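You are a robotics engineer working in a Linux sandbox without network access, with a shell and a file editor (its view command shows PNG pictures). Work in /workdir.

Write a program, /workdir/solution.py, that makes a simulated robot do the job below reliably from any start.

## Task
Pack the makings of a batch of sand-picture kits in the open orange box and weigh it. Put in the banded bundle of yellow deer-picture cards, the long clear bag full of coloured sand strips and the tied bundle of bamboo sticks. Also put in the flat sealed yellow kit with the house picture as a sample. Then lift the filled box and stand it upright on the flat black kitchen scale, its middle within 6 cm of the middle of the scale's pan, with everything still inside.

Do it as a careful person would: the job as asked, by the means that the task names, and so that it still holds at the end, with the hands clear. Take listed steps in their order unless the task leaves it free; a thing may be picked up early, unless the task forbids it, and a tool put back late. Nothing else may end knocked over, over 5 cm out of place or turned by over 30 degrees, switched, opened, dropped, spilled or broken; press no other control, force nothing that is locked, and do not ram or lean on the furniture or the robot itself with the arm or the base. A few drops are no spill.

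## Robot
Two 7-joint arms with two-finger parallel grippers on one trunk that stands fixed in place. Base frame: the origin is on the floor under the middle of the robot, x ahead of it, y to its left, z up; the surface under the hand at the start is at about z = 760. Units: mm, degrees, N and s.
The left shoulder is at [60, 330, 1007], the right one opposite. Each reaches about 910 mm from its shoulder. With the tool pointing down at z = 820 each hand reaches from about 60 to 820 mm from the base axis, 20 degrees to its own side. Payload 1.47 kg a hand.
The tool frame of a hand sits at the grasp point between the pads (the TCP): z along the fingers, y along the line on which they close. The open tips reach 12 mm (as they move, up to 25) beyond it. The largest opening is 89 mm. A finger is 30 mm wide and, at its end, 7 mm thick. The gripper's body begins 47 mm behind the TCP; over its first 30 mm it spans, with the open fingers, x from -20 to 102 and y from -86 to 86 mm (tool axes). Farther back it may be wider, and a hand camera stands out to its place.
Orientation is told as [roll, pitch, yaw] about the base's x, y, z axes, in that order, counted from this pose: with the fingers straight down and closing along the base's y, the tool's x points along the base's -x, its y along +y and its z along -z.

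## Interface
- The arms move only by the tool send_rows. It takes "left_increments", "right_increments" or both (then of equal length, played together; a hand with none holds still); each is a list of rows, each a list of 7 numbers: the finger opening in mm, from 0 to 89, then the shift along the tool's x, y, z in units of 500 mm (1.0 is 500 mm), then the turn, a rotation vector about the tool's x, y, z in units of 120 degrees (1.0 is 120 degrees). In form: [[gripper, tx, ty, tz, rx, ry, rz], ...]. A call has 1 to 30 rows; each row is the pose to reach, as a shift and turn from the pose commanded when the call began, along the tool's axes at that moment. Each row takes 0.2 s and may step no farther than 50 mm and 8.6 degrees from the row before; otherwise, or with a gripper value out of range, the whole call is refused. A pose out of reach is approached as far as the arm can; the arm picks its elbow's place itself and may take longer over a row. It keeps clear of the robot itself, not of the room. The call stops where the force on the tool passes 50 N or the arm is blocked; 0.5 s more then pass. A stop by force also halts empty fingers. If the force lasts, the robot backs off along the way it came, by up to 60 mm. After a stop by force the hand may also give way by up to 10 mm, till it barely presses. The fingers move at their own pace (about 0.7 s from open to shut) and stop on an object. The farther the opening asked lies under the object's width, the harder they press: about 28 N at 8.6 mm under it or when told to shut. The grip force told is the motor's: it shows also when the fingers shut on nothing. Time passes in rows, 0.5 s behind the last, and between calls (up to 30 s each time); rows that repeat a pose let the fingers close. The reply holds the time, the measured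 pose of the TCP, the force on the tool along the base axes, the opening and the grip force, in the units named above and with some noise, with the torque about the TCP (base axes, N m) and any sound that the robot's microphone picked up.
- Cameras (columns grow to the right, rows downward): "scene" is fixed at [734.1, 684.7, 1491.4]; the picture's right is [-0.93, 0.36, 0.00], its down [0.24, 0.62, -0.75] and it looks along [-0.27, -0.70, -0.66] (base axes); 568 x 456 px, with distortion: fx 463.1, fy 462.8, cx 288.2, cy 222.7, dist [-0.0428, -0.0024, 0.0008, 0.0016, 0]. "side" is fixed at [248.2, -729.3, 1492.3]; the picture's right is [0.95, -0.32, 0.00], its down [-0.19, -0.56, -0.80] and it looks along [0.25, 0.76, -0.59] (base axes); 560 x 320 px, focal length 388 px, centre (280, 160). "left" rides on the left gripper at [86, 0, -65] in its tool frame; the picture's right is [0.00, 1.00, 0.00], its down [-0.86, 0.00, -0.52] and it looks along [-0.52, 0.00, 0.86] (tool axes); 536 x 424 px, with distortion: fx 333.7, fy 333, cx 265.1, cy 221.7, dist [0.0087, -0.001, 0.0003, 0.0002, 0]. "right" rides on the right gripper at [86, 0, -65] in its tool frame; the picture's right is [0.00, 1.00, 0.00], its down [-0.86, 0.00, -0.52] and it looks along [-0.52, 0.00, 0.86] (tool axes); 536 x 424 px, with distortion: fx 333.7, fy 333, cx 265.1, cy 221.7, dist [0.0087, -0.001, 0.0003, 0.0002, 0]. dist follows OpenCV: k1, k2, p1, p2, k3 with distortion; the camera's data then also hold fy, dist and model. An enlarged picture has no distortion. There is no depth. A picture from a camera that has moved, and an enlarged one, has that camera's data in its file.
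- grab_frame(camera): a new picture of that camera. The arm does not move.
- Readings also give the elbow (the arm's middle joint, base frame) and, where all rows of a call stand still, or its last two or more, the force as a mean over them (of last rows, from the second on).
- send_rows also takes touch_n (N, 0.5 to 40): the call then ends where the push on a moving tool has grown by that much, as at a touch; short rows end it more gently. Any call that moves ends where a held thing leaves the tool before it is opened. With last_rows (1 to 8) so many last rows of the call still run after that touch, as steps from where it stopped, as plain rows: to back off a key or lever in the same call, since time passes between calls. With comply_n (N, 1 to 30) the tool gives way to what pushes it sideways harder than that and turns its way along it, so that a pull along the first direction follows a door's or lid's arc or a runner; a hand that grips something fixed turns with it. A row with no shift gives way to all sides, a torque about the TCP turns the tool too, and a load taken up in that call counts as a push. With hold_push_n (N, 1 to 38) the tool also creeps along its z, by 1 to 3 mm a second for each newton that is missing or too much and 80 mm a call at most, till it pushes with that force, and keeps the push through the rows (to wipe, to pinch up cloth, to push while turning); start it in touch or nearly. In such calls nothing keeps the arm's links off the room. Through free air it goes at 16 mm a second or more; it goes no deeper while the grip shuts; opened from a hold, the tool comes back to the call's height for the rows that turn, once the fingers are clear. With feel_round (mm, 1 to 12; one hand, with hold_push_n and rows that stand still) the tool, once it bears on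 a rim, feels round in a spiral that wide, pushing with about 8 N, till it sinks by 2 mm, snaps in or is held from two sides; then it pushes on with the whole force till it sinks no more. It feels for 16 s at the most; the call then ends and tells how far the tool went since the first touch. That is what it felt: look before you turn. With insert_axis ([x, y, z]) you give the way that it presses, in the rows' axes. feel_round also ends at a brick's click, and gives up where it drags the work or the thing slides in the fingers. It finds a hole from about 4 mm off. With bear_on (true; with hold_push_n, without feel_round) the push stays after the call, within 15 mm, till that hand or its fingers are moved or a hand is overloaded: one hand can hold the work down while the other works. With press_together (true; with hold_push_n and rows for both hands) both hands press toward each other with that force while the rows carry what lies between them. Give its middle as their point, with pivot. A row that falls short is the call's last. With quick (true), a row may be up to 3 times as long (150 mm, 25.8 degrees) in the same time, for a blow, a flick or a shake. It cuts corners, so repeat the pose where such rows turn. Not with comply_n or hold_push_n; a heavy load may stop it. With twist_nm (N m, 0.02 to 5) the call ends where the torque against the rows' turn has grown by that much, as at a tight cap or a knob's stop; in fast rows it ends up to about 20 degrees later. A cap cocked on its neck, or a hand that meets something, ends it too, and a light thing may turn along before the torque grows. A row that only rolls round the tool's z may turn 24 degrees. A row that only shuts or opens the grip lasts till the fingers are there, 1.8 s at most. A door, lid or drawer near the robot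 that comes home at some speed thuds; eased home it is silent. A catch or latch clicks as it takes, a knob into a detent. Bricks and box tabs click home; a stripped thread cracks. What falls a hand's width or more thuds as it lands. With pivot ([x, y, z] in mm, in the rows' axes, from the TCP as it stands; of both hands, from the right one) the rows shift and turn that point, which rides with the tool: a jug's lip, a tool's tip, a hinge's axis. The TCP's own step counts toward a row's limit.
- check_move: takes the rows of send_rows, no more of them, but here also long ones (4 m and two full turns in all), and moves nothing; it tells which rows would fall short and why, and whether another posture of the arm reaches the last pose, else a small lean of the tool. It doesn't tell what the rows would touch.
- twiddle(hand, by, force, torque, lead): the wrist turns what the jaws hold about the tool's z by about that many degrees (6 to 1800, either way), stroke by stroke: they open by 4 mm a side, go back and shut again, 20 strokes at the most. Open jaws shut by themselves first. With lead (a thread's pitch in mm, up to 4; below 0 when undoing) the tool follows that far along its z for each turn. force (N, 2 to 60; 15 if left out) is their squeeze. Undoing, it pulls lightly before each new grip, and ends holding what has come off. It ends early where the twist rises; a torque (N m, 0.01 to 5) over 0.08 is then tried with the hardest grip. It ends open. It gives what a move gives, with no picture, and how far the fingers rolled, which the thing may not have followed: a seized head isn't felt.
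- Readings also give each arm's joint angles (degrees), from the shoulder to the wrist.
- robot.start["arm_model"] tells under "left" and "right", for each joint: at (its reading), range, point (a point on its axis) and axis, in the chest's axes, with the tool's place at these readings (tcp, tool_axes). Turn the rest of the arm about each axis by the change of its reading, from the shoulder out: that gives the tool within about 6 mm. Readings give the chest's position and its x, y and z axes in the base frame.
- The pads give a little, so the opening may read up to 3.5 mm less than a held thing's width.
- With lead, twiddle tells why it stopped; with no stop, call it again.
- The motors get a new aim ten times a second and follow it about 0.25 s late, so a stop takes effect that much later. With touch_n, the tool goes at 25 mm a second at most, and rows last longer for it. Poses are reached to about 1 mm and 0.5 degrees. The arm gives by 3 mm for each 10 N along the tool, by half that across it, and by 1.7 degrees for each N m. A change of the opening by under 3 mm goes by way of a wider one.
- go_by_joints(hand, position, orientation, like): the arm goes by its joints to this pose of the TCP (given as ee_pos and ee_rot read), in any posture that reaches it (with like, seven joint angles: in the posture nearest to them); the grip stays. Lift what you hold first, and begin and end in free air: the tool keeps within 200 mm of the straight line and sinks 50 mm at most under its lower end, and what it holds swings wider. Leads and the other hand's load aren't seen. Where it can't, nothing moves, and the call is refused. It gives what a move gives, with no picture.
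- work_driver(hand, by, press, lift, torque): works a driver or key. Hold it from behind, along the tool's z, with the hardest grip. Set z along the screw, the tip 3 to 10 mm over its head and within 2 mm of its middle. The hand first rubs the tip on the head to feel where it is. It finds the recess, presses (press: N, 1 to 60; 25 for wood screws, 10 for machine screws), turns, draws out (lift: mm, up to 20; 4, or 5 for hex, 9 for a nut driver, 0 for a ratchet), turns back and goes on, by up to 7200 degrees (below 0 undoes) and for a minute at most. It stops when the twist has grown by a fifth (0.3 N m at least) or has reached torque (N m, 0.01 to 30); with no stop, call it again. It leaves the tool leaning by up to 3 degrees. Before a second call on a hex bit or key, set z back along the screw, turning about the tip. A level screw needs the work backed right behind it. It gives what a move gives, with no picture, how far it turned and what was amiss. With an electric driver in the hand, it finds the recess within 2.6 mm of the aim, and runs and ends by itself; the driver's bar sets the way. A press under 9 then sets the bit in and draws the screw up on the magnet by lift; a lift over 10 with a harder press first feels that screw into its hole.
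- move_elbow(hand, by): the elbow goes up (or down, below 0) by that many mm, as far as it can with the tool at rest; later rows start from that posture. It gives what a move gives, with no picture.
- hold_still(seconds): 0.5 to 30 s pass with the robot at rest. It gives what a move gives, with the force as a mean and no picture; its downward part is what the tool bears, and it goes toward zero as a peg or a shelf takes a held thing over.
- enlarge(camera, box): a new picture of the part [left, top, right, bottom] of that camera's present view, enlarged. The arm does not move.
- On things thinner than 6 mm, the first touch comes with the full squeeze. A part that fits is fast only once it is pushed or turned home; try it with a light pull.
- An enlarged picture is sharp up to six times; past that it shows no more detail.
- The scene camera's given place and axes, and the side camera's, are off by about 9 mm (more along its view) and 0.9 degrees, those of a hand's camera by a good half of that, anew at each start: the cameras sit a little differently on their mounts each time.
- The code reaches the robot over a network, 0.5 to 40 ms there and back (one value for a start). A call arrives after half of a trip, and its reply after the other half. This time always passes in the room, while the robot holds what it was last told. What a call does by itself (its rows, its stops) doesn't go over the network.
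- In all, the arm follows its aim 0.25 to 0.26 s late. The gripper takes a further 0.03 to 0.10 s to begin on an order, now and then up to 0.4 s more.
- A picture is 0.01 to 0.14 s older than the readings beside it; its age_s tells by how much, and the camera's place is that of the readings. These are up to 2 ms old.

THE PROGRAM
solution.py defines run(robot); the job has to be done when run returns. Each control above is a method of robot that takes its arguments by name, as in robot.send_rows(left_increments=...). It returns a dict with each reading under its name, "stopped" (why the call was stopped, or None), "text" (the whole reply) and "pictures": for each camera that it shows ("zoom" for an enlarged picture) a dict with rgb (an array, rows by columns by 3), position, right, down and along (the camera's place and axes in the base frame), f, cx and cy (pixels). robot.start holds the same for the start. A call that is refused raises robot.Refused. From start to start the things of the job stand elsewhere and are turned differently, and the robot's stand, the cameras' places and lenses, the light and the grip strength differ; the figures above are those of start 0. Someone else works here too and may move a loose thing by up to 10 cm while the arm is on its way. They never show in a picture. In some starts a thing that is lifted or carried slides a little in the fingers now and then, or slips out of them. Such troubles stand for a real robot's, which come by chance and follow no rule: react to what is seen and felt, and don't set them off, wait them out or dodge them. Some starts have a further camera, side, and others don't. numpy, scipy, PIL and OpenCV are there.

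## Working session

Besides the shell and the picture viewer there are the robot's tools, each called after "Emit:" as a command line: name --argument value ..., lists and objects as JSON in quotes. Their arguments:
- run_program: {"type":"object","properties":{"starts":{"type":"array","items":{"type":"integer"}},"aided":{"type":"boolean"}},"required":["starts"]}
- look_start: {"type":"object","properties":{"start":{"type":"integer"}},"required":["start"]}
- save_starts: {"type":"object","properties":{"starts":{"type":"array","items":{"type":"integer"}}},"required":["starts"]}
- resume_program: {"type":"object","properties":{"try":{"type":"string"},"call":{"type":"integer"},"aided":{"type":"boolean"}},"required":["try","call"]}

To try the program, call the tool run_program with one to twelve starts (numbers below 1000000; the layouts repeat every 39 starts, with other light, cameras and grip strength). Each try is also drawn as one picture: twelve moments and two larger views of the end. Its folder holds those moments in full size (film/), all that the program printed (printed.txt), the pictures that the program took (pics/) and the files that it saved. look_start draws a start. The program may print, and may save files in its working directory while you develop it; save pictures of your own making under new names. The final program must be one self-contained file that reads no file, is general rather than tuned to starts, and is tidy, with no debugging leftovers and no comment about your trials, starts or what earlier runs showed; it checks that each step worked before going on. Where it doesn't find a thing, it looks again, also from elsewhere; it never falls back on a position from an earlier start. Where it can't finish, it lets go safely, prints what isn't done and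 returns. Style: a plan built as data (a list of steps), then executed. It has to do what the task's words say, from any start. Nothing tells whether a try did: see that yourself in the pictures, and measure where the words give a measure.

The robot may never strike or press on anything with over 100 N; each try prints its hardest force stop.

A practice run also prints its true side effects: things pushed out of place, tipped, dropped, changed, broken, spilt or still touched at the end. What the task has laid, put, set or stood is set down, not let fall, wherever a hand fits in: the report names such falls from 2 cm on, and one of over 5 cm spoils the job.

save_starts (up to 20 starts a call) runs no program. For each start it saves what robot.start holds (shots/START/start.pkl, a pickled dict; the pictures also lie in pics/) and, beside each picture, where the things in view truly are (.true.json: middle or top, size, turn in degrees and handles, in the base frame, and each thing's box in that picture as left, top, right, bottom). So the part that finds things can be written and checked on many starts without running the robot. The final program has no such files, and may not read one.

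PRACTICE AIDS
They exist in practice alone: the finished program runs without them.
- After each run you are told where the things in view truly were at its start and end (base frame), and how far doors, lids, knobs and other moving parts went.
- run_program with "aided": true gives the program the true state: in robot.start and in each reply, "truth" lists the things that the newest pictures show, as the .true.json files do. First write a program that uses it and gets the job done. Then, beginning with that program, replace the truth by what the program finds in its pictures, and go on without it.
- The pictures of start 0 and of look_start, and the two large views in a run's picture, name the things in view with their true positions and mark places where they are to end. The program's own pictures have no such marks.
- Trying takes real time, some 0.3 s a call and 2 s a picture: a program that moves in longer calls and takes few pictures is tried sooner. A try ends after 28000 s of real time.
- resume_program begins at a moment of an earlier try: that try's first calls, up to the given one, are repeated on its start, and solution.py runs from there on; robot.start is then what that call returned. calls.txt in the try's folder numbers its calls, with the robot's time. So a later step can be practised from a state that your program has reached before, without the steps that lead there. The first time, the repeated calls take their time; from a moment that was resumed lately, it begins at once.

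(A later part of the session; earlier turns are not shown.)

```bash
cd /workdir && cat src/e_finding.py
```

```text
# ---------------------------------------------------------------- finding the things

WORKSPACE = np.array([[230.0, -560.0], [940.0, 600.0]])
HOUSE = [[(-31, 5), (-6, 29), (25, 4), (-28, 4)], [(19, 4), (19, -29), (-28, -29)],
         [(-23.6, -29), (-23.6, -7.6), (-11.6, -7.6), (-11.6, -29)],
         [(-4, -5), (12.4, -5), (12.4, -19), (-4, -19), (-4, -5)]]


def ring(length, width, radius, z, trust=1.0, x=0.0):
    """A level rectangle with round corners, as rows of x, y, z and how well this edge shows."""
    angles = np.radians(np.add.outer([0, 90, 180, 270], [0, 22.5, 45, 67.5, 90]))
    signs = np.array([[1, 1], [-1, 1], [-1, -1], [1, -1]])[:, None]
    flat = signs * [length / 2 - radius, width / 2 - radius] + radius * np.stack([np.cos(angles), np.sin(angles)], -1)
    return np.column_stack([flat.reshape(-1, 2) + [x, 0], np.full((20, 2), [z, trust])])


SHAPE = {                                # the coloured part of each thing
    "cards": np.vstack([ring(119, 78, 1, 9), ring(118, 78, 1, -7, 0.4)]),
    "bag": np.vstack([ring(149, 65, 3, 6), ring(141, 60, 3, -2, 0.5)]),
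    "sticks": np.vstack([ring(28, 28, 14, 24), ring(22, 22, 11, -28)]),
    "kit": ring(117, 76, 1, -2.5, x=-4.0),
    "box": np.vstack([ring(249, 189, 26, 54.5), ring(249, 189, 26, 49), ring(219, 163, 20, -52, 0.1)]),
    "scale": np.vstack([ring(219, 169, 22, 6), ring(217, 167, 22, -4)]),
}


def hues(view, low, high, saturation, value=40):
    return ((view.hue - low) % 360 < (high - low) % 360) & (view.saturation > saturation) & (view.value > value)


def pods(view):
    return hues(view, 335, 6, 0.25, 80) | hues(view, 100, 155, 0.22, 70) | hues(view, 205, 240, 0.25, 90)


def disc(radius):
    return cv2.getStructuringElement(cv2.MORPH_ELLIPSE, (2 * max(round(radius), 1) + 1,) * 2)


def colour_mask(view, name):
    if name == "box":
        return hues(view, 10, 31, 0.45, 55) | hues(view, 31, 42, 0.45, 190)
    if name == "scale":
        return (view.value < 64) & (view.saturation < 0.3)
    if name == "sticks":
        return np.where(view.box, hues(view, 15, 45, 0.45, 20) & view.speckled, hues(view, 24, 42, 0.35))
    if name == "bag":
        return pods(view)
    return hues(view, 49, 75, 0.18 if name == "kit" else 0.22, 70)


@dataclass
class Blob:
    """A patch of a thing's colour in a view, with the points of its convex outline that are real edge."""
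    view: View
    clear: np.ndarray    # where the thing could show
    hull: np.ndarray
    edge: np.ndarray


def along(polygon):
    """Points a pixel apart round a polygon, and the index of the side that each lies on."""
    closed = np.vstack([polygon, polygon[:1]])
    ends = np.concatenate([[0], np.cumsum(np.linalg.norm(np.diff(closed, axis=0), axis=1))])
    at = np.arange(0, ends[-1], max(1.0, ends[-1] / 3000))
    points = np.column_stack([np.interp(at, ends, closed[:, 0]), np.interp(at, ends, closed[:, 1])])
    return points, np.searchsorted(ends, at, "right") - 1


def sample(image, pixels):
    """The image at these pixels; 0 outside it."""
    x, y = np.round(pixels).astype(int).T
    inside = (x >= 0) & (y >= 0) & (x < image.shape[1]) & (y < image.shape[0])
    return np.where(inside, image[y * inside, x * inside], 0)


def footprint(view, mask, height):
    """A mask's convex outline in the picture, and where that lies on a level plane."""
    hull = cv2.convexHull(cv2.findNonZero(mask))[:, 0].astype(float)
    return hull, view.at_height(hull, height)[:, :2].astype(np.float32)


def broad_parts(view, mask):
    """The connected parts of a mask that are much larger than a sand pod."""
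    count, labels, stats, _ = cv2.connectedComponentsWithStats(mask)
    parts = [mask & (labels == label) for label in range(1, count) if stats[label, cv2.CC_STAT_AREA] > 40]
    return [part for part in parts if cv2.contourArea(footprint(view, part, TABLE + 20)[1]) > 900]


def groups(view, name, mask, per_mm):
    """Masks of the pieces that may belong to one thing. The band parts the cards in two; the bag is all pods."""
    if name == "bag":
        mask = mask & ~cv2.dilate(cv2.morphologyEx(mask, cv2.MORPH_OPEN, disc(17 * per_mm)), disc(4))
    halves = broad_parts(view, mask) if name == "cards" else []
    if name == "cards":
        mask = sum(halves, 0 * mask)
    count, labels = cv2.connectedComponents(cv2.dilate(mask, disc({"cards": 14, "bag": 9}.get(name, 2) * per_mm)))
    if name == "bag":
        mask = mask | hues(view, 42, 56, 0.42, 90)
    for label in range(1, count):
        yield mask & (labels == label)
        near = [half for half in halves if half[labels == label].any()]
        if len(near) > 2:
            yield from (first | second for first, second in combinations(near, 2))


def blobs(view, name, inside=False):
    """Patches in the view, inside the box or outside it, that by colour, size and place may be this thing."""
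    per_mm = view.focal / np.linalg.norm(view.at_height(view.centre, TABLE + 20) - view.eye)
    clear = view.clear if name == "box" else view.clear & (view.opening if inside else ~view.box)
    if name == "scale":
        clear = clear & ~cv2.dilate(view.box, disc(20 * per_mm))
    solid = name in ("scale", "box") or (name == "sticks" and inside)
    mask = colour_mask(view, name).astype(np.uint8) & clear
    mask = cv2.morphologyEx(mask, cv2.MORPH_OPEN, disc(4 * per_mm if solid else 1))
    open_ground = cv2.erode(clear, disc(2))
    found = []
    for group in groups(view, name, mask, per_mm):
        if cv2.countNonZero(group) < 40:
            continue
        hull, flat = footprint(view, group, TABLE + SIZE[name][2] * 0.7)
        share = cv2.contourArea(flat) / np.prod(SIZE[name][:2])
        at_hand = np.all((WORKSPACE[0] < flat.mean(0)) & (flat.mean(0) < WORKSPACE[1]))
        if not (at_hand and 0.2 < share < (8 if name == "sticks" else 3.5)):
            continue
        edge, away = along(hull)[0], cv2.distanceTransform(1 - group, cv2.DIST_L2, 3)
        edge = edge[(sample(open_ground, edge) > 0) & (sample(away, edge) < (7 * per_mm if name == "bag" else 2))]
        if len(edge) > 20:
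            found.append(Blob(view, clear, hull, edge))
    return found


def shape_outline(view, name, pose):
    """The outline that a thing at this pose would have: corners, and how well each side shows."""
    pixels = view.project(apply(pose, SHAPE[name][:, :3]))
    order = cv2.convexHull(pixels.astype(np.float32), returnPoints=False)[:, 0]
    trust = SHAPE[name][order, 3]
    return pixels[order], np.minimum(trust, np.roll(trust, -1))


def edge_misses(blob, name, pose, every=1):
    """How many pixels each edge point lies outside that outline, and the trust in the side it is at."""
    polygon, trust = shape_outline(blob.view, name, pose)
    normals = unit((np.roll(polygon, -1, 0) - polygon)[:, ::-1] * [1, -1])
    beyond = blob.edge[::every] @ normals.T - np.sum(polygon * normals, -1) - 0.4
    return beyond.max(-1), trust[beyond.argmax(-1)]


def settle(name, seen, start, free=False):
    """The pose near start that best fits the blobs; it keeps its height and slant unless free."""
    def pose(p):
        p = np.concatenate([p, np.zeros(6 - len(p))])
        return shift(*(start[:3, 3] + p[[0, 1, 3]])) @ spin(p[[4, 5, 2]]) @ shift(*-start[:3, 3]) @ start

    def misses(p, scale):
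        parts = [edge_misses(blob, name, pose(p), 1 + len(blob.edge) // 120) for blob in seen]
        return np.concatenate([softened(miss, scale) * np.sqrt(trust) for miss, trust in parts] + [p / 30 / scale])

    p = np.zeros(6 if free else 3)
    for scale in (12.0, 3.0, 1.2):
        p = least_squares(lambda q: misses(q - 100, scale), p + 100, diff_step=5e-4, ftol=1e-3, max_nfev=25).x - 100
    return pose(p)


def agreement(blob, name, pose):
    """The shares of the whole outline and of its visible part that the blob bears out, less any excess."""
    view = blob.view
    miss, trust = edge_misses(blob, name, pose)
    per_mm = view.focal / np.linalg.norm(pose[:3, 3] - view.eye)
    slack = 1.0 + per_mm * {"bag": 2.5, "sticks": 3.0}.get(name, 1.2)
    borne = np.sum(trust * (np.abs(miss) < slack)) - 2 * np.sum(trust * (miss > 2.5 * slack))
    polygon, sides = shape_outline(view, name, pose)
    points, side = along(polygon)
    return borne / sides[side].sum(), borne / (np.sum(sides[side] * sample(blob.clear, points)) + 10)


def guesses(blob, name, height):
    """Rough poses for a level thing with its middle at this height that shows as the blob, perhaps in part."""
    if name == "sticks":
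        flat = blob.view.at_height(blob.hull, height)
        return [shift(*(flat.min(0) + flat.max(0)) / 2)]
    flat = blob.view.at_height(blob.edge, height + SIZE[name][2] * 0.35)[:, :2]
    middle, extent, angle = cv2.minAreaRect(flat.astype(np.float32))
    poses = []
    for quarter in (0, 1):
        spare = (np.ptp(SHAPE[name][:, :2], axis=0) - np.roll(extent, quarter)) / 2
        offsets = [[0.0] if abs(s) < 6 else [-s, s] for s in spare]
        poses += [shift(*middle, height) @ turn("z", angle + 90 * quarter) @ shift(x, y) for x, y in product(*offsets)]
    return sorted(poses, key=lambda pose: np.mean(np.abs(softened(edge_misses(blob, name, pose)[0], 5.0))))


def patch(view, image, pose, half):
    """The mean of an image over a rectangle on a plane, and None if the rectangle is mostly hidden."""
    clear = view.flatten(view.clear, pose, half, 1.5)[0] > 0
    return view.flatten(image.astype(np.float32), pose, half, 1.5)[0][clear].mean() if clear.mean() > 0.4 else None


def house_contrast(view, pose):
    """How much darker than beside them the kit is where the lines of the house picture belong."""
    lines = np.vstack([polyline(line, 2.0) for line in HOUSE])
    face = view.flatten(view.value, pose @ shift(z=-1.5), (50, 40), 0.5)[0]
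    ridges = cv2.morphologyEx(face, cv2.MORPH_BLACKHAT, disc(7)) / (np.median(face) + 1)
    spots = (lines + [50, 40]) / 0.5
    return max(np.median(sample(ridges, spots + [x, y])) for x in range(-4, 5) for y in range(-4, 5))


def recognise(view, name, pose):
    """The pose the right way round, if what lies there bears this thing's marks; else None."""
    ways = [pose, pose @ shift(2 * SHAPE[name][:, 0].mean()) @ turn("z", 180)]
    top = shift(z=SIZE[name][2] / 2)
    if name == "kit":
        contrasts = [house_contrast(view, way) for way in ways]
        best = ways[int(np.argmax(contrasts))]
        strip = patch(view, pods(view), best @ shift(*KIT_STRIP) @ top, (8, 26))
        return best if max(contrasts) > max(0.05, 2 * min(contrasts)) and (strip is None or strip > 0.15) else None
    if name == "scale":
        lights = [patch(view, view.value > 100, way @ shift(-86) @ top, (11, 28)) or 0.0 for way in ways]
        return ways[int(np.argmax(lights))] if max(lights) > min(lights) + 0.4 else None
    if name == "cards":
        band = patch(view, colour_mask(view, name), pose @ top, (6, 30))
        return pose if band is not None and band < 0.3 else None
    if name == "bag":
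        return pose if (patch(view, pods(view), pose @ top, (70, 30)) or 0.0) > 0.2 else None
    return pose


def spot(view, name, prior=None):
    """A thing that lies on the table, or as at the prior pose, from one view.

    Gives its pose and the shares of its whole and of its visible outline that were seen.
    """
    best = (None, 0.0, 0.0)
    for blob in blobs(view, name):
        for start in ([] if prior is None else [prior]) + guesses(blob, name, TABLE + SIZE[name][2] / 2)[:3]:
            pose = settle(name, [blob], start)
            whole, visible = agreement(blob, name, pose)
            if visible > 0.4 and whole > best[1] + 0.05:
                pose = recognise(view, name, pose)
                best = best if pose is None else (pose, whole, visible)
            if visible > 0.85:
                break
    return best


def meeting_point(seen):
    """The point nearest to the lines of sight through the middles of the blobs."""
    rays = [unit(blob.view.pose[:3, :3] @ blob.view.slopes(along(blob.hull)[0].mean(0))) for blob in seen]
    across = [np.eye(3) - np.outer(ray, ray) for ray in rays]
    return np.linalg.solve(sum(across) + 1e-6 * np.eye(3), sum(a @ blob.view.eye for a, blob in zip(across, seen)))


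def resolve(views, name, near, inside):
    """How a thing near a point lies, whichever way that is, from views from several sides.

    Gives its pose, the share of its visible outline that was seen, and whether it bears the thing's marks.
    """
    seen = [min(found, key=lambda blob: np.linalg.norm(blob.hull.mean(0) - blob.view.project(near)))
            for found in (blobs(view, name, inside) for view in views) if found]
    if len(seen) < 2:
        return None, 0.0, False
    middle = meeting_point(seen)
    middle[2] = np.clip(middle[2], TABLE + SIZE[name].min() / 2, TABLE + 130)
    _, extent, angle = cv2.minAreaRect(seen[0].view.at_height(seen[0].hull, middle[2])[:, :2].astype(np.float32))
    lengthwise = shift(*middle) @ turn("z", angle + 90 * (extent[1] > extent[0]))
    if name == "sticks":
        starts = [lengthwise @ turn("y", tilt) for tilt in (0, 90, -90)]
    else:
        starts = guesses(seen[0], name, middle[2])[:2] + [lengthwise @ turn("x", tilt) for tilt in (45, -45)]
        starts += [lengthwise @ turn("z", quarter) @ turn("y", tilt) for quarter in (0, 90) for tilt in (40, -40)]

    def borne_out(pose):
        return np.mean([agreement(blob, name, pose)[1] for blob in seen])

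    pose = max((settle(name, seen, start, free=True) for start in starts), key=borne_out)
    if pose[2, 2] < 0:
        pose = pose @ turn("x", 180)
    if slant(pose) < (12 if name == "sticks" else 4):
        resting = TABLE + SIZE[name][2] / 2
        height = resting if pose[2, 3] < resting + 6 else pose[2, 3]
        pose = settle(name, seen, shift(*pose[:2, 3], height) @ turn("z", heading(pose)))
    marked = [way for way in (recognise(blob.view, name, pose) for blob in seen) if way is not None]
    shares = sorted(agreement(blob, name, pose)[1] for blob in seen)
    return (marked or [pose])[0], np.mean(shares[-2:]), bool(marked)


def area_in_box(view, name):
    """How many square mm of the thing's colour show in the box."""
    mask = colour_mask(view, name).astype(np.uint8) & view.opening & view.clear
    mask = cv2.morphologyEx(mask, cv2.MORPH_OPEN, disc(2))
    return mask.sum() * ((view.eye[2] - TABLE - 30) / view.focal) ** 2
```

```bash
cd /workdir && cat src/f_scout.py
```

```text
# ---------------------------------------------------------------- keeping track of the things

ITEMS = tuple(step.thing for step in PACKING)
SURVEY_VIEWS = [                         # for the left hand: x, y, reach, twist, lean, towards
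    (720, 280, 520, 40, 15, 0), (640, 40, 560, 85, 10, 0), (430, 90, 420, 150, 0, 0),
    (470, 330, 450, 220, 22, 90), (560, 150, 480, 290, 18, -60),
]
SEARCH_SPOTS = [(430, 200), (430, -200), (430, 0), (680, 320), (680, -350), (430, 440), (430, -440), (860, 150), (860, -150)]


def other_hand(hand):
    return HANDS[1 - HANDS.index(hand)]


def nearer_hand(point):
    return "left" if point[1] > 0 else "right"


class Scout:
    """Looks with the hands' cameras and remembers where the things are."""

    def __init__(self, robot, arms):
        self.robot, self.arms = robot, arms
        self.mounts = {hand: np.eye(4) for hand in HANDS}
        self.things = {}                             # the things on the table whose place is known
        self.packed = {}                             # the frames of those in the box, in the box's frame
        self.last = {}                               # the frame at which each was last, as near as known
        self.shown = dict.fromkeys(ITEMS, 0.0)       # the area of each colour in the box before the next goes in

    def contents(self):
        return [Thing(name, self.last["box"] @ frame) for name, frame in self.packed.items()]

    def others(self, name):
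        """What lies on the table besides the box and the named thing."""
        return [thing for thing in self.things.values() if thing.name not in (name, "box")]

    def record(self, thing):
        """Remember where a thing was seen. The box looks alike from both ends, so it counts as turned least."""
        if thing.name == "box" and "box" in self.last and abs(wrap(heading(thing.frame) - heading(self.last["box"]))) > 90:
            thing = Thing("box", thing.frame @ turn("z", 180))
        self.put(thing)

    def put(self, thing):
        self.things[thing.name], self.last[thing.name] = thing, thing.frame
        self.packed.pop(thing.name, None)

    def put_in_box(self, thing):
        self.forget(thing.name, thing.frame)
        self.packed[thing.name] = inv(self.last["box"]) @ thing.frame

    def forget(self, name, last=None):
        self.things.pop(name, None)
        if last is not None:
            self.last[name] = last

    def picture(self, hand):
        view = View(self.robot.grab_frame(camera=hand)["pictures"][hand])
        view.pose = view.told @ self.mounts[hand]
        view.hide(self.arms.parts(hand)[:4] + self.arms.parts(other_hand(hand)))
        if "box" in self.things:
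            view.mark_box(self.things["box"])
        return view

    def look_at(self, hand, point, reach, twist=None, lean=0.0, towards=0.0):
        pose = view_pose(hand, point, reach, twist, lean, towards, self.things.get("box"))
        if distance(pose, self.arms.pose(other_hand(hand))) < 330:
            self.arms.park(other_hand(hand))
        self.arms.go(hand, pose)
        return self.picture(hand)

    def sight(self, view, name, least=0.6):
        """A thing as this view shows it, if it shows enough of it."""
        known = self.things.get(name)
        pose, whole, visible = spot(view, name, known and known.frame)
        return Thing(name, pose) if visible > least and whole > least - 0.2 else None

    def survey(self):
        """Look the table over with both hands, which also shows how their cameras sit."""
        views = []
        for hand in HANDS:
            side = SIDE[hand]
            self.arms.park(other_hand(hand))
            self.arms.park(hand)
            taken = [self.look_at(hand, (x, side * y, TABLE), reach, side * twist, lean, side * towards)
                     for x, y, reach, twist, lean, towards in SURVEY_VIEWS]
            mount = calibrate(taken)
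            if mount is None:
                raise Trouble(f"the {hand} camera's pictures do not match each other")
            self.mounts[hand] = mount
            for view in taken:
                view.pose = view.told @ mount
            views += taken
        for name in ("box", "scale") + ITEMS:
            pose, whole, _ = max((spot(view, name) for view in views), key=lambda found: found[1])
            if whole > (0.55 if name == "scale" else 0.7):
                self.record(Thing(name, pose))
            elif name not in ITEMS:
                self.find(name)
            for view in views if name == "box" else []:
                view.mark_box(self.things["box"])

    def inspect(self, hand, name, reach, twist=None):
        """Look at a thing from close by, until it is in the middle of the view and stays there."""
        for _ in range(4):
            known = self.things[name]
            view = self.look_at(hand, known.middle, reach, twist)
            seen = self.sight(view, name)
            if seen is None:
                self.forget(name)
                raise Trouble(f"did not see the {name} at the expected place")
            self.record(seen)
            if distance(seen.pose, known.pose) < 12:
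                return view
        raise Trouble(f"the {name} did not come to rest")

    def notice(self, view, names):
        """Bring up to date those of the named things that a view shows well."""
        for name in names:
            seen = self.sight(view, name, 0.85)
            if seen:
                self.record(seen)

    def look_into_box(self, hand):
        if "box" not in self.things:
            self.find("box")
        view = self.inspect(hand, "box", 390)
        view.mark_box(self.things["box"])
        return view

    def examine(self, name, near, inside=False):
        """Look at what may be a thing from three sides."""
        hand, lean = nearer_hand(near), 14 if inside else 24
        reach = 440 if name in ("box", "scale") else 330
        out = bearing(hand, shift(*near))
        views = [self.look_at(hand, near, reach, out + 180, *side) for side in ((0, 0), (lean, out + 60), (lean, out - 60))]
        return resolve(views, name, near, inside)

    def find_in_box(self, name):
        """The thing, if more of its colour shows in the box than before."""
        view = self.look_into_box(nearer_hand(self.last["box"][:3, 3]))
        if area_in_box(view, name) < self.shown[name] + 0.15 * np.prod(SIZE[name][:2]):
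            return None
        found = blobs(view, name, inside=True)
        if not found:
            return None
        blob = max(found, key=lambda blob: cv2.contourArea(blob.hull.astype(np.float32)))
        rough = guesses(blob, name, self.things["box"].bottom + 30)[0]
        pose, borne_out, _ = self.examine(name, rough[:3, 3], inside=True)
        return Thing(name, pose if borne_out > 0.25 else rough)

    def find_outside(self, name):
        """The thing, searched for where it was last and then all over the table."""
        start, tried = self.last[name][:2, 3] if name in self.last else HANDY, []
        for x, y in [start] + sorted(SEARCH_SPOTS, key=lambda place: np.linalg.norm(place - start)):
            view = self.look_at(nearer_hand((x, y)), (x, y, TABLE), 520 if name in ("box", "scale") else 450)
            places = [view.at_height(blob.hull, TABLE + SIZE[name][2] / 2).mean(0) for blob in blobs(view, name)]
            for place in sorted(places, key=lambda place: np.linalg.norm(place[:2] - start)):
                if all(np.linalg.norm(place[:2] - old[:2]) > 25 for old in tried):
                    tried.append(place)
                    pose, borne_out, marked = self.examine(name, place)
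                    if marked and borne_out > 0.45:
                        return Thing(name, pose)
        return None

    def find(self, name):
        """Search for a thing whose place is not known."""
        thing = (self.find_in_box(name) if name in ITEMS else None) or self.find_outside(name)
        if thing is None:
            raise Impasse(f"could not find the {name} anywhere")
        if name in ITEMS and thing.lies_in(self.things["box"]):
            self.put_in_box(thing)
        else:
            self.record(thing)

    def post(self, hand):
        """Station a hand aside to watch the box; gives its view."""
        return self.look_at(hand, self.things["box"].middle, 580, None, 48, -SIDE[hand] * 62)

    def box_has_moved(self, before, now):
        """Compare two views of the watching hand, where both are clear, and follow the box if it has moved."""
        box, views = self.things["box"], [copy(before), copy(now)]
        for view in views:
            view.clear = before.clear & now.clear
        old, new = (self.sight(view, "box", 0.4) for view in views)
        if new is None:
            return False
        old, slack = (old, 5) if old and distance(old.pose, box.pose) < 15 else (box, 12)
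        twist = wrap(heading(new.pose) - heading(old.pose), 180)
        if distance(new.pose, old.pose) < slack and abs(twist) < slack * 0.6:
            return False
        self.record(Thing("box", shift(*(new.middle - old.middle)) @ box.pose @ turn("z", twist)))
        return True

    def stays_put(self, hand, thing):
        """Whether a hand that hovers over a thing sees it where it was."""
        pose = spot(self.picture(hand), thing.name, thing.frame)[0]
        if pose is None:
            return False
        twist = 0 if thing.name == "sticks" else wrap(heading(pose) - heading(thing.frame), 180)
        return distance(pose, thing.frame) < 6 and abs(twist) < 4
```

```bash
cd /workdir && cat src/g_job.py
```

```text
# ---------------------------------------------------------------- the job

TOUCH, BOX_TOUCH = 2.5, 7.0              # N at which a held thing has met something, and at which the box stands
BOX_MOMENT = 0.3                         # N m that the filled box bears on the hand, at least, while it hangs free


@dataclass
class Load:
    name: str
    hand: str
    home: np.ndarray     # the tool's pose where it took the thing


class Job:
    """The actions of the plan. Each one checks its work, and raises Trouble where that did not come off."""

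    def __init__(self, robot):
        self.robot = robot
        self.arms = Arms(robot)
        self.scout = Scout(robot, self.arms)
        self.finished = set()
        self.load = None

    def is_done(self, step):
        return step.thing in self.scout.packed if step.action == "pack" else step in self.finished

    def attempt(self, step):
        for _ in range(ATTEMPTS):
            try:
                getattr(self, step.action)(step.thing)
                self.finished.add(step)
                print("Done:", step.words)
                return
            except (Trouble, self.robot.Refused) as trouble:
                print(f"Trying to {step.words}: {trouble}")
                self.let_go()
                if isinstance(trouble, Impasse) or not all(map(self.is_done, step.needs)):
                    return

    def let_go(self):
        """Set down whatever is held, the box on the spot and a thing where it was taken, and draw the hands up."""
        arms, load = self.arms, self.load
        if load:
            hand, here = load.hand, arms.pose(load.hand)
            if arms.squeezes(hand):
                if load.name == "box":
                    arms.lower(hand, shift(z=load.home[2, 3] - here[2, 3]) @ here, 6, BOX_TOUCH)
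                elif distance(here, load.home) > 5:
                    above = raised(load.home, TABLE)
                    arms.follow(hand, arms.way(hand, above, above[2, 3], step=24, swing=5))
                    arms.lower(hand, load.home, 6, TOUCH)
                arms.grip(hand, arms.width(hand) + 12)
            self.scout.forget(load.name, arms.pose(hand) @ inv(load.home) @ self.scout.last[load.name])
            self.load = None
        for hand in HANDS:
            arms.rise(hand)

    def survey(self, _):
        self.scout.survey()

    # ---- packing

    def pack(self, name):
        scout = self.scout
        if name not in scout.things:
            scout.find(name)
            if name in scout.packed:
                return
        thing = scout.things[name]
        grasps = self.grasps(HANDS, thing)
        hand = grasps[0].hand if grasps else nearer_hand(thing.middle)
        view = scout.look_into_box(hand)
        scout.shown = {item: area_in_box(view, item) for item in ITEMS}
        watched = scout.post(other_hand(hand))
        twist = split(thing.pose @ grasps[0].tool)[0] if grasps else None
        view = scout.inspect(hand, name, 310, twist)
        scout.notice(view, [item for item in ITEMS if item != name and item not in scout.packed])
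        thing = scout.things[name]
        grasp, place = self.choose_grasp(hand, thing)
        self.take(thing, grasp)
        scout.put_in_box(self.lay_in(thing, grasp, place, watched))
        self.check_inside(hand, name)

    def grasps(self, hands, thing):
        scout = self.scout
        if "box" not in scout.things:
            scout.find("box")
        return plan_grasps(hands, thing, scout.things["box"], scout.contents(), scout.others(thing.name))

    def over(self, thing, grasp, place):
        """The tool pose that holds the thing above its place, clear of the rim."""
        return raised(place @ grasp.tool, place[2, 3] - np.abs(place[2, :3]) @ thing.size / 2)

    def choose_grasp(self, hand, thing):
        """A grasp and a place in the box between which the arm can go."""
        arms, scout = self.arms, self.scout
        for grasp in self.grasps([hand], thing):
            place = plan_place(thing, grasp, scout.things["box"], scout.contents())
            if place is not None:
                tool = thing.pose @ grasp.tool
                top = raised(tool, thing.bottom)
                tools = [top, tool, top, self.over(thing, grasp, place), place @ grasp.tool]
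                if arms.can_follow(hand, arms.way(hand, top) + chain(hand, tools)):
                    return grasp, place
        if not self.grasps([other_hand(hand)], thing):
            self.make_room(thing)
        raise Trouble(f"the {hand} hand had no way with the {thing.name}")

    def take(self, thing, grasp):
        """Close the hand on a thing, after a last look from just above it."""
        arms, hand = self.arms, grasp.hand
        tool = thing.pose @ grasp.tool
        top = raised(tool, thing.bottom)
        hover = thing.pose @ shift(z=min(thing.size[2], 38) + 20) @ grasp.tool

        def approach():
            arms.jaws[hand] = grasp.opening
            above = shift(z=max(top[2, 3] - hover[2, 3], 10)) @ hover
            arms.run(hand, arms.way(hand, above) + straight(above, hover, 22))

        approach()
        if not self.scout.stays_put(hand, thing):
            arms.rise(hand)
            self.scout.inspect(hand, thing.name, 310, split(tool)[0])
            seen = self.scout.things[thing.name]
            if distance(seen.pose, thing.pose) > 3 or not thing.round and abs(wrap(heading(seen.pose) - heading(thing.pose), 180)) > 2.5:
                raise Trouble(f"the {thing.name} moved")
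            approach()
        self.load = Load(thing.name, hand, tool)
        if thing.too_wide:
            self.land_on_slab(thing, grasp)
        elif arms.feel(hand, tool, 3.0) and distance(arms.pose(hand), tool) > 5:
            raise Trouble(f"the fingers met something beside the {thing.name}")
        arms.grip(hand, grasp.width - 16)
        if not arms.squeezes(hand) or abs(arms.width(hand) - grasp.width + 2) > 5:
            raise Trouble(f"the fingers did not close on the {thing.name} as they should")

    def land_on_slab(self, thing, grasp):
        """Feel for the kit's face with the open fingertips, and rise so that they bear on it lightly when shut."""
        arms, hand = self.arms, grasp.hand
        growth = tip_reach(grasp.width) - tip_reach(grasp.opening)
        tool = thing.pose @ grasp.tool
        arms.feel(hand, tool @ shift(z=-4), 3.0)
        if not arms.feel(hand, tool @ shift(z=growth + 8), 2.5, 1.0):
            raise Trouble("the fingertips did not come down on the kit")
        deeper = (inv(tool) @ arms.pose(hand))[2, 3] - growth + 1
        arms.run(hand, [tool @ shift(z=deeper)] * 2)

    def carry(self, poses, **options):
        """Move with the load, and make sure that it is still there."""
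        hand = self.load.hand
        stopped = self.arms.follow(hand, poses, **options)
        self.check_load()
        if stopped or distance(self.arms.pose(hand), poses[-1]) > 8:
            raise Trouble(f"the {hand} arm {stopped or 'fell short'}")

    def check_load(self):
        if not self.arms.squeezes(self.load.hand):
            raise Trouble(f"the {self.load.name} slipped out of the fingers")

    def lay_in(self, thing, grasp, place, watched):
        """Carry the held thing over the rim, let it down until it rests, and leave it there; gives it as it lies."""
        arms, scout, hand = self.arms, self.scout, grasp.hand
        top = raised(self.load.home, thing.bottom)
        lift = straight(arms.pose(hand), top, 20)
        self.carry(lift + sweep(hand, top, self.over(thing, grasp, place), 30, 6))
        for _ in range(5):
            before, watched = watched, scout.picture(other_hand(hand))
            if not scout.box_has_moved(before, watched):
                spare = place[2, 3] - thing.size[2] / 2 - scout.things["box"].bottom
                high = arms.lower(hand, place @ grasp.tool, spare + 4, TOUCH)
                self.check_load()
                if high < 25:
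                    break
            place = plan_place(thing, grasp, scout.things["box"], scout.contents())
            if place is None:
                raise Trouble(f"there is no way in for the {thing.name}")
            self.carry(arms.way(hand, self.over(thing, grasp, place), top[2, 3], step=28, swing=5.5))
        else:
            raise Trouble(f"the {thing.name} found no rest in the box")
        arms.grip(hand, grasp.release)
        self.load = None
        arms.rise(hand)
        return thing.moved(shift(*place[:2, 3], place[2, 3] + high) @ turn("z", heading(place)) @ inv(thing.pose))

    def check_inside(self, hand, name):
        scout = self.scout
        frame = scout.packed.pop(name)
        view = scout.look_into_box(hand)
        thing = Thing(name, scout.last["box"] @ frame)
        share = patch(view, colour_mask(view, name), thing.pose @ shift(z=thing.size[2] / 2), thing.size[:2] * 0.35)
        if share is not None and share > 0.25:
            scout.put_in_box(thing)
        else:
            scout.find(name)
        if name not in scout.packed:
            raise Trouble(f"the {name} did not stay in the box")

    def make_room(self, thing):
        """Draw the box nearer if the thing can be taken but not laid in; else draw the thing into the open."""
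        scout = self.scout
        box, others = scout.things["box"], scout.others(thing.name)
        if not any(can_pick(hand, thing, flip, box, others) for hand, flip in product(HANDS, (0, 180))):
            slide = plan_slide(thing, others + [box], 60, 0.15)
            hand, tool = plan_fingertip(thing, slide, box, others)
            if hand and np.linalg.norm(slide) > 8:
                return self.draw_along(hand, tool, thing, slide)
        self.draw_box()

    def draw_along(self, hand, tool, thing, slide):
        """Press a fingertip on a thing and slide it over the table; it lags behind the finger."""
        arms = self.arms
        self.scout.post(other_hand(hand))
        top = raised(tool, thing.bottom)
        arms.jaws[hand] = 0.0
        arms.run(hand, arms.way(hand, top) + straight(top, shift(z=25) @ tool, 22))
        if abs(arms.lower(hand, tool, 8, 3.0)) < 7:
            arms.follow(hand, straight(arms.pose(hand), shift(*1.3 * slide) @ arms.pose(hand), 5), hold_push_n=5)
        arms.rise(hand)

    # ---- moving the box

    def draw_box(self):
        """Slide the box over the table to where it is handier."""
        scout = self.scout
        box = scout.things["box"]
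        slide = plan_slide(box, scout.others("box"), 110, 0.5)
        if np.linalg.norm(slide) < 12 or not self.move_box([[shift(*slide) @ box.pose]]):
            raise Impasse("there is no room to work in")

    def move_box(self, ways):
        """Take the box by a wall along one of the ways and leave it at the end; tells whether any was open."""
        arms, scout = self.arms, self.scout
        box = scout.things["box"]
        watchers = {}
        for grasp, way in plan_box_grasps(box, ways, scout.contents())[:6]:
            hand, tool = grasp.hand, box.pose @ grasp.tool
            if hand not in watchers:
                watchers = {hand: scout.post(other_hand(hand))}
            hover = shift(z=70) @ tool
            held = propped(grasp.tool) if len(way) > 1 else grasp.tool
            tools = [pose @ held for pose in through([box.pose] + way, 40)]
            if arms.can_follow(hand, arms.way(hand, hover) + straight(hover, tool, 40) + tools):
                break
        else:
            return False
        arms.jaws[hand] = BOX_OPENING
        arms.run(hand, arms.way(hand, hover))
        if scout.box_has_moved(watchers[hand], scout.picture(other_hand(hand))):
            raise Trouble("the box moved")
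        self.load = Load("box", hand, tool)
        if arms.feel(hand, tool, 3.0) and distance(arms.pose(hand), tool) > 5:
            raise Trouble("the fingers met something at the box's wall")
        arms.grip(hand, 0)
        if not arms.squeezes(hand) or arms.width(hand) > BOX_LIP + 6:
            raise Trouble("the fingers did not close on the box's wall")
        self.carry(straight(arms.pose(hand), way[0] @ held, 9))
        if len(way) > 1:
            self.carry_box([pose @ held for pose in through(way[:-1], 10)], way[-1] @ held)
        arms.grip(hand, BOX_OPENING)
        self.load = None
        scout.put(Thing("box", way[-1]))
        arms.follow(hand, straight(arms.pose(hand), shift(z=75) @ arms.pose(hand), 14))
        arms.rise(hand)
        return True

    def carry_box(self, poses, end):
        """Take the lifted box along by short legs, as long as it hangs free, and let it down at the end."""
        arms, hand = self.arms, self.load.hand
        for first in range(0, len(poses), 8):
            if np.linalg.norm(arms.readings[hand + "_ft_torque"][:2]) < BOX_MOMENT:
                raise Trouble("the box sagged in the fingers")
            self.carry(poses[first:first + 8], touch_n=TOUCH)
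        high = arms.lower(hand, end, 6, BOX_TOUCH)
        self.check_load()
        if high > 12:
            raise Trouble("the box came to rest higher than the pan")

    # ---- weighing

    def stands_on_pan(self):
        box, scale = self.scout.things["box"], self.scout.things["scale"]
        pan = scale.pose @ shift(PAN_OFFSET)
        return slant(box.frame) < 3 and abs(box.bottom - scale.top) < 8 and np.linalg.norm(box.middle[:2] - pan[:2, 3]) < 35

    def look_at_scale(self):
        """Look at the scale from the side of its display, which the box leaves free."""
        scout = self.scout
        scale = scout.things["scale"]
        covered = scale.gap_to(scout.things["box"], scale.pose) < -5
        for side in (0,) if covered else (0, 70, -70):
            view = scout.look_at(nearer_hand(scale.middle), scale.middle, 440, None, 18, heading(scale.pose) + side)
            seen = scout.sight(view, "scale", 0.55)
            if seen:
                return scout.record(seen)
        if not covered:
            scout.forget("scale")
            scout.find("scale")

    def weigh(self, _):
        scout = self.scout
        if "scale" not in scout.things:
            scout.find("scale")
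        hand = nearer_hand(scout.things["scale"].middle)
        scout.look_into_box(hand)
        self.look_at_scale()
        if not self.stands_on_pan():
            box, scale = scout.things["box"], scout.things["scale"]
            if slant(box.frame) > 25:
                raise Impasse("the box has fallen over")
            if not self.move_box([way_to_scale(box, scale, way_round) for way_round in (0, 180)]):
                self.draw_box()
                raise Trouble("no hand could take the box to the scale from where it stood")
            scout.look_into_box(hand)
            self.look_at_scale()
            if not self.stands_on_pan():
                raise Trouble("the box does not stand on the middle of the pan")
        self.check_nothing_left_out(hand)

    def check_nothing_left_out(self, hand):
        scout = self.scout
        view = scout.look_at(hand, (*(scout.things["box"].middle[:2] + HANDY) / 2, TABLE), 560)
        for name in ITEMS:
            pose, whole, _ = spot(view, name)
            if whole > 0.8:
                scout.record(Thing(name, pose))
                raise Trouble(f"found the {name} outside the box")


def run(robot):
    job = Job(robot)
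    for _ in range(ROUNDS):
        for step in PLAN:
            if not job.is_done(step) and all(map(job.is_done, step.needs)):
                job.attempt(step)
    for hand in HANDS:
        job.arms.park(hand)
    for step in PLAN:
        if not job.is_done(step):
            print("Not done:", step.words)
```

```bash
cd /workdir && cat ed.py tv.py rep.py devcfg.py devdrop.py devlog.py devlog2.py; ls runs | tail -30; python3 rep.py 028 | cut -c1-220 | head -120
```

```text
def sub(f,*pairs):
    s=open(f).read()
    for a,b in pairs:
        assert a in s,(f,a)
        s=s.replace(a,b)
    open(f,'w').write(s)
def between(f,a,b,new):
    s=open(f).read(); i=s.index(a); j=s.index(b,i) if b else len(s); open(f,'w').write(s[:i]+new+s[j:])
A,B,C,D,E,F,G=['/workdir/src/'+n+'.py' for n in 'a_geometry b_planning c_motion d_camera e_finding f_scout g_job'.split()]
"""tv.py name run:callno ... : mask/fit montage from logged shots"""
import dev,numpy as np,cv2,sys,pickle,glob,os
import data
from mont import sheet,save
S=dev.module(); np.set_printoptions(suppress=True,linewidth=200)
class FakeArms(S.Arms):
    def __init__(s,r): s.readings=r
def view(s,mount=None):
    v=S.View(s['pic']); h=s['cam']; v.pose=v.told@(s['mount'] if mount is None else mount)
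    a=FakeArms(s['read']); v.hide(a.parts(h)[:4]+a.parts(S.other_hand(h)))
    b=s['things'].get('box')
    if b is None: b=data.true_pose(S,s['truth'],'box')
    if b is not None: v.mark_box(S.Thing('box',b))
    return v
_c={}
def shots(run):
    if run not in _c:
        ss=data.shots(run); last={s['cam']:s['mount'] for s in ss if 'mount' in s}
        for s in ss: s['mount']=last[s['cam']]
        _c[run]=ss
    return _c[run]
def shot(run,n): return min(shots(run),key=lambda s:abs(s['n']-n))
if __name__=='__main__':
    name=sys.argv[1].rstrip('+'); inside=sys.argv[1].endswith('+'); ims=[]
    for a in sys.argv[2:]:
        run,ns=a.split(':')
        for n in ns.split(','):
            s=shot(run,int(n)); v=view(s)
            im=np.clip(v.rgb,0,255).astype(np.uint8)
            if name!='-':
                m=S.colour_mask(v,name)>0; im[m]=im[m]//2+np.array([0,0,120],np.uint8); im[v.clear==0]//=2
                for b in S.blobs(v,name,inside):
                    x,y=b.edge.round().astype(int).T; im[y,x]=(255,0,0)
                r=S.spot(v,name,s['things'].get(name)); print(run,s['n'],None if r[0] is None else r[0][:3,3].round(1),np.round(r[1:],2),s['truth'].get(name))
                if r[0] is not None: cv2.polylines(im,[S.shape_outline(v,name,r[0])[0].round().astype(np.int32)],True,(0,255,0),1)
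            cv2.putText(im,f"{run[4:]}:{s['n']}",(5,18),0,0.6,(255,255,0),2); ims.append(im)
    save('v/a.png',sheet(ims,3))
import sys,glob,re,os
for d in sorted(glob.glob('/workdir/runs/'+sys.argv[1]+'_*'),key=lambda d:int(d.split('start')[1])):
    L=open(d+'/log.txt').read().split('\n'); ev=[]
    for l in L:
        if l.startswith('# Trying'): e=re.sub(r'# Trying to .*?: ','',l)[:60].replace('the ','').replace(' out of fingers','')
        elif l.startswith('# Not'): e=l
        elif l.startswith('# DROP gap'): e='DROP'+l.split()[-1]
        else: continue
        if ev and ev[-1][0]==e: ev[-1][1]+=1
        else: ev.append([e,1])
    hi=[str(round(float(l.split()[-1]))) for l in L if 'lower high' in l]
    print(os.path.basename(d),'hi',' '.join(hi),'| bm',sum('box_has_moved True' in l for l in L),'|','; '.join(e+(f' x{n}' if n>1 else '') for e,n in ev))
SEED='a'; DROPS=dict(cards=0.55,bag=0.55,sticks=0.5,kit=0.55,box=0.6)
# practice-only mishaps: open the fingers at awkward points of the first carry of some things
import random as _rnd
_dropped=set(); _R=[]
_carry=Job.carry
def _carry_drop(self,poses,**o):
    if not _R:
        _R.append(_rnd.Random(str(self.robot.start['left_ee_pos'])+str(self.robot.start['left_ft_torque'])+SEED))
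        _dropped.update(n for n in SIZE if _R[0].random()>DROPS.get(n,0))
    R=_R[0]; n=self.load.name; h=self.load.hand
    if n not in _dropped:
        k=None
        if n=='box':
            if o and R.random()<0.3: k=R.randrange(len(poses))
        elif len(poses)>10:
            rel=inv(self.load.home)@self.scout.last[n]; box=self.scout.things['box']
            fine=[p for a,b in zip(poses,poses[1:]) for p in straight(a,b,8)]
            gap=[(np.abs((inv(box.pose)@p@rel)[:2,3])-[120,90]).max() for p in fine]
            want=R.uniform(-35,35) if R.random()<0.75 else R.uniform(35,200)
            cut=next((i for i,g in enumerate(gap) if g<want and fine[i][2,3]>880),None)
            if cut:
                j=int(np.argmin([distance(p,fine[cut]) for p in poses])); poses=poses[:j]+[fine[cut]]; k=j; print('DROP gap',n,round(gap[cut]))
        if k is not None:
            _dropped.add(n); self.arms.follow(h,poses[:k+1],**o); self.arms.grip(h,89 if n!='box' else 60); print('DROP',n)
            return self.check_load()
    return _carry(self,poses,**o)
Job.carry=_carry_drop

# ================= development harness =================
import pickle as _pk
_NAMES={'card bundle':'cards','bag of sand strips':'bag','stick bundle':'sticks','stiff sealed kit':'kit','orange delivery box':'box','kitchen scale pan':'scale'}
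class _Spy:
    def __init__(s,robot):
        s._r=robot; s.start=robot.start; s.Refused=robot.Refused; s.T={}; s.log=open('log.txt','w'); s.n=0; s.last=dict(robot.start); s.shots=[]; s._upd(robot.start)
    def _upd(s,o):
        ch=[]
        seen=set()
        for t in o.get('truth') or []:
            n=_NAMES.get(t['name'])
            if not n or (n=='kit' and t['centre'][0]>870 and t['centre'][1]<-80 and t['yaw']==0 and t['centre'][2]==768): continue
            v=(t.get('centre') or t.get('top'),t['yaw'],t.get('tilt',0),t.get('foot_top_z'))
            old=s.T.get(n)
            if old is None or np.abs(np.array(old[0])-v[0]).max()>1.5 or abs(wrap(old[1]-v[1]))>1.5 or abs(old[2]-v[2])>1.5:
                ch.append(f"{n}{[int(x) for x in v[0]]}y{v[1]:.0f}t{v[2]}".replace(' ',''))
            s.T[n]=v
        return ch
    def __getattr__(s,name):
        def f(**kw):
            o=getattr(s._r,name)(**kw); s.n+=1
            ch=s._upd(o)
            if 'left_ee_pos' in o: s.last.update(o)
            hs=[h for h in HANDS if h+'_increments' in kw or kw.get('hand')==h]
            line=f"{s.n} {name[:5]} "
            if name in('send_rows','go_by_joints'):
                for h in hs:
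                    line+=f"t{o['t']} {h[0]} n{len(kw.get(h+'_increments',[]))} {'touch ' if 'touch_n' in kw else ''}{o[h+'_ee_pos']} {o[h+'_ee_rot']} F{o[h+'_wrist_force']} M{np.linalg.norm(o[h+'_ft_torque'][:2]):.2f} w{o[h+'_grip_width']} f{o[h+'_finger_force']} q{[int(q) for q in o[h+'_joint angles']]}".replace(', ',',')
                if o['stopped']: line+=' STOP '+o['stopped'][:75]
                extra=[l for l in o['text'].split('\n') if not l.startswith(('t:','left_','right_','chest','stopped','left joints','right joints'))]
                if extra: line+=' | '+' | '.join(extra)[:200]
            elif name=='check_move': line+=o['text'][:200]
            elif name in('grab_frame','enlarge'):
                line+=kw['camera']
                s.shots.append(dict(n=s.n,cam=kw['camera'],truth=dict(s.T),read={k:v for k,v in s.last.items() if k.startswith(('left_','right_'))}))
                _pk.dump(s.shots,open('shots.pkl','wb'))
            s.log.write(line+(' >> '+' '.join(ch) if ch else '')+'\n'); s.log.flush()
            return o
        return f
    def _thing(s,n):
        c,yaw,tilt,_=s.T[n]
        if n=='scale': return Thing(n,shift(c[0],c[1],769)@turn('z',yaw+90)@shift(-18),SIZE[n])
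        return Thing(n,shift(*c)@turn('z',yaw+(90 if n=='bag' else 0)),SIZE[n])
_print=print
_spy=[None]
def print(*a,**k):
    if _spy[0]: _spy[0].log.write('# '+' '.join(str(x) for x in a)+'\n'); _spy[0].log.flush()
_run=run
def run(robot):
    _spy[0]=_Spy(robot); _run(_spy[0])
# extra dev logging
def _wrap_log(cls,name,fmt):
    old=getattr(cls,name)
    def f(self,*a,**k):
        r=old(self,*a,**k)
        try:
            s=fmt(self,a,r)
            if s: _spy[0].log.write('  ~ '+s+'\n'); _spy[0].log.flush()
        except Exception as e: _spy[0].log.write(f'  ~ logerr {name} {e}\n')
        return r
    setattr(cls,name,f)
def _th(t): return 'None' if t is None else f"{t.name}{t.middle.round(1).tolist()} h{heading(t.pose):.0f} s{slant(t.frame):.0f}"
_wrap_log(Scout,'record',lambda s,a,r:'record '+_th(a[0]))
_wrap_log(Scout,'examine',lambda s,a,r:f"examine {a[0]} {np.round(a[1])} -> {_th(None if r[0] is None else Thing(a[0],r[0]))} {r[1]:.2f} {r[2]}")
_wrap_log(Scout,'stays_put',lambda s,a,r:f"stays_put {r}")
_wrap_log(Scout,'box_has_moved',lambda s,a,r:f"box_has_moved {r}")
_wrap_log(Scout,'find_in_box',lambda s,a,r:f"find_in_box {_th(r)} shown { {k:int(v) for k,v in s.shown.items()} }")
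_wrap_log(Job,'choose_grasp',lambda s,a,r:f"grasp {r[0].hand} score {r[0].score:.1f} at {r[0].tool[:3,3].round()} pitch {slant(r[0].tool):.0f} place {r[1][:3,3].round()} h{heading(r[1]):.0f} lean {slant(r[1]):.0f}")
_wrap_log(Arms,'lower',lambda s,a,r:f"lower high {r:.1f}")
_spot=spot
def spot(view,name,prior=None):
    r=_spot(view,name,prior)
    if prior is not None and _spy[0]: _spy[0].log.write(f"  ~ spot {name} {r[1]:.2f} {r[2]:.2f} {'' if r[0] is None else r[0][:3,3].round(1)}\n")
    return r
_pic=Scout.picture
def _picture(self,hand):
    v=_pic(self,hand); sh=_spy[0].shots[-1]; sh['mount']=self.mounts[hand]; sh['things']={n:t.frame for n,t in self.things.items()}
    _pk.dump(_spy[0].shots,open('shots.pkl','wb')); return v
Scout.picture=_picture
025_start66
025_start67
025_start68
025_start69
025_start70
026_start0
027_start71
027_start72
027_start73
027_start74
027_start75
027_start76
027_start77
027_start78
027_start79
027_start80
027_start81
027_start82
028_start0
028_start1
028_start11
028_start12
028_start13
028_start14
028_start15
028_start17
028_start20
028_start4
028_start6
028_start7
028_start0 hi 0 0 2 -1 1 | bm 0 | DROP150; cards slipped; DROP108; bag slipped; DROP152; kit slipped; box slipped
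028_start1 hi 0 0 1 | bm 0 | DROP31; kit slipped; could not find kit anywhere x2; # Not done: put the sealed house kit in the box; # Not done: stand the filled box on the scale
028_start4 hi -8 -8 -8 -7 -8 -9 -8 -8 -8 -8 -8 -8 -8 -8 -8 -8 -9 -8 -9 | bm 0 | DROP-30; cards slipped; DROP-27; bag slipped; DROP28; sticks slipped; left hand had no way with sticks x9; DROP22; kit slipped; did not see 
028_start6 hi 2 -5 1 -1 0 | bm 0 | DROP26; cards slipped
028_start7 hi 1 2 | bm 0 | DROP-24; cards slipped; DROP-15; bag slipped; did not see bag at expected place; could not find bag anywhere; DROP62; sticks slipped; DROP-23; kit slipped; could not find bag anywhere; # Not do
028_start11 hi 3 1 -4 2 1 | bm 1 | DROP17; bag slipped; did not see bag at expected place x3; could not find bag anywhere; DROP13; sticks slipped; DROP14; kit slipped
028_start12 hi 2 1 1 -4 2 | bm 0 | DROP158; bag slipped; DROP-21; kit slipped; did not see kit at expected place; fingertips did not come down on kit
028_start13 hi 3 2 -7 -7 -7 -6 -7 -7 -7 -8 -7 -24 -7 -7 -6 -8 -7 -6 -7 -7 -7 -7 | bm 0 | DROP13; cards slipped; right hand had no way with cards; did not see cards at expected place x2; DROP-11; bag slipped; DROP5; stick
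028_start14 hi 2 -4 2 -3 1 | bm 0 | DROP122; cards slipped; cards moved
028_start15 hi 1 -6 -1 0 0 | bm 0 | DROP57; sticks slipped; box slipped
028_start17 hi 0 -1 | bm 0 | DROP26; bag slipped; DROP-19; sticks slipped; DROP2; kit slipped; could not find kit anywhere x2; # Not done: put the sealed house kit in the box; # Not done: stand the filled box on the scal
028_start20 hi -8 4 -4 1 0 -2 | bm 0 | DROP-21; cards slipped; DROP7; sticks slipped; left hand had no way with sticks; did not see sticks at expected place; left hand had no way with sticks; did not see sticks at expect
```

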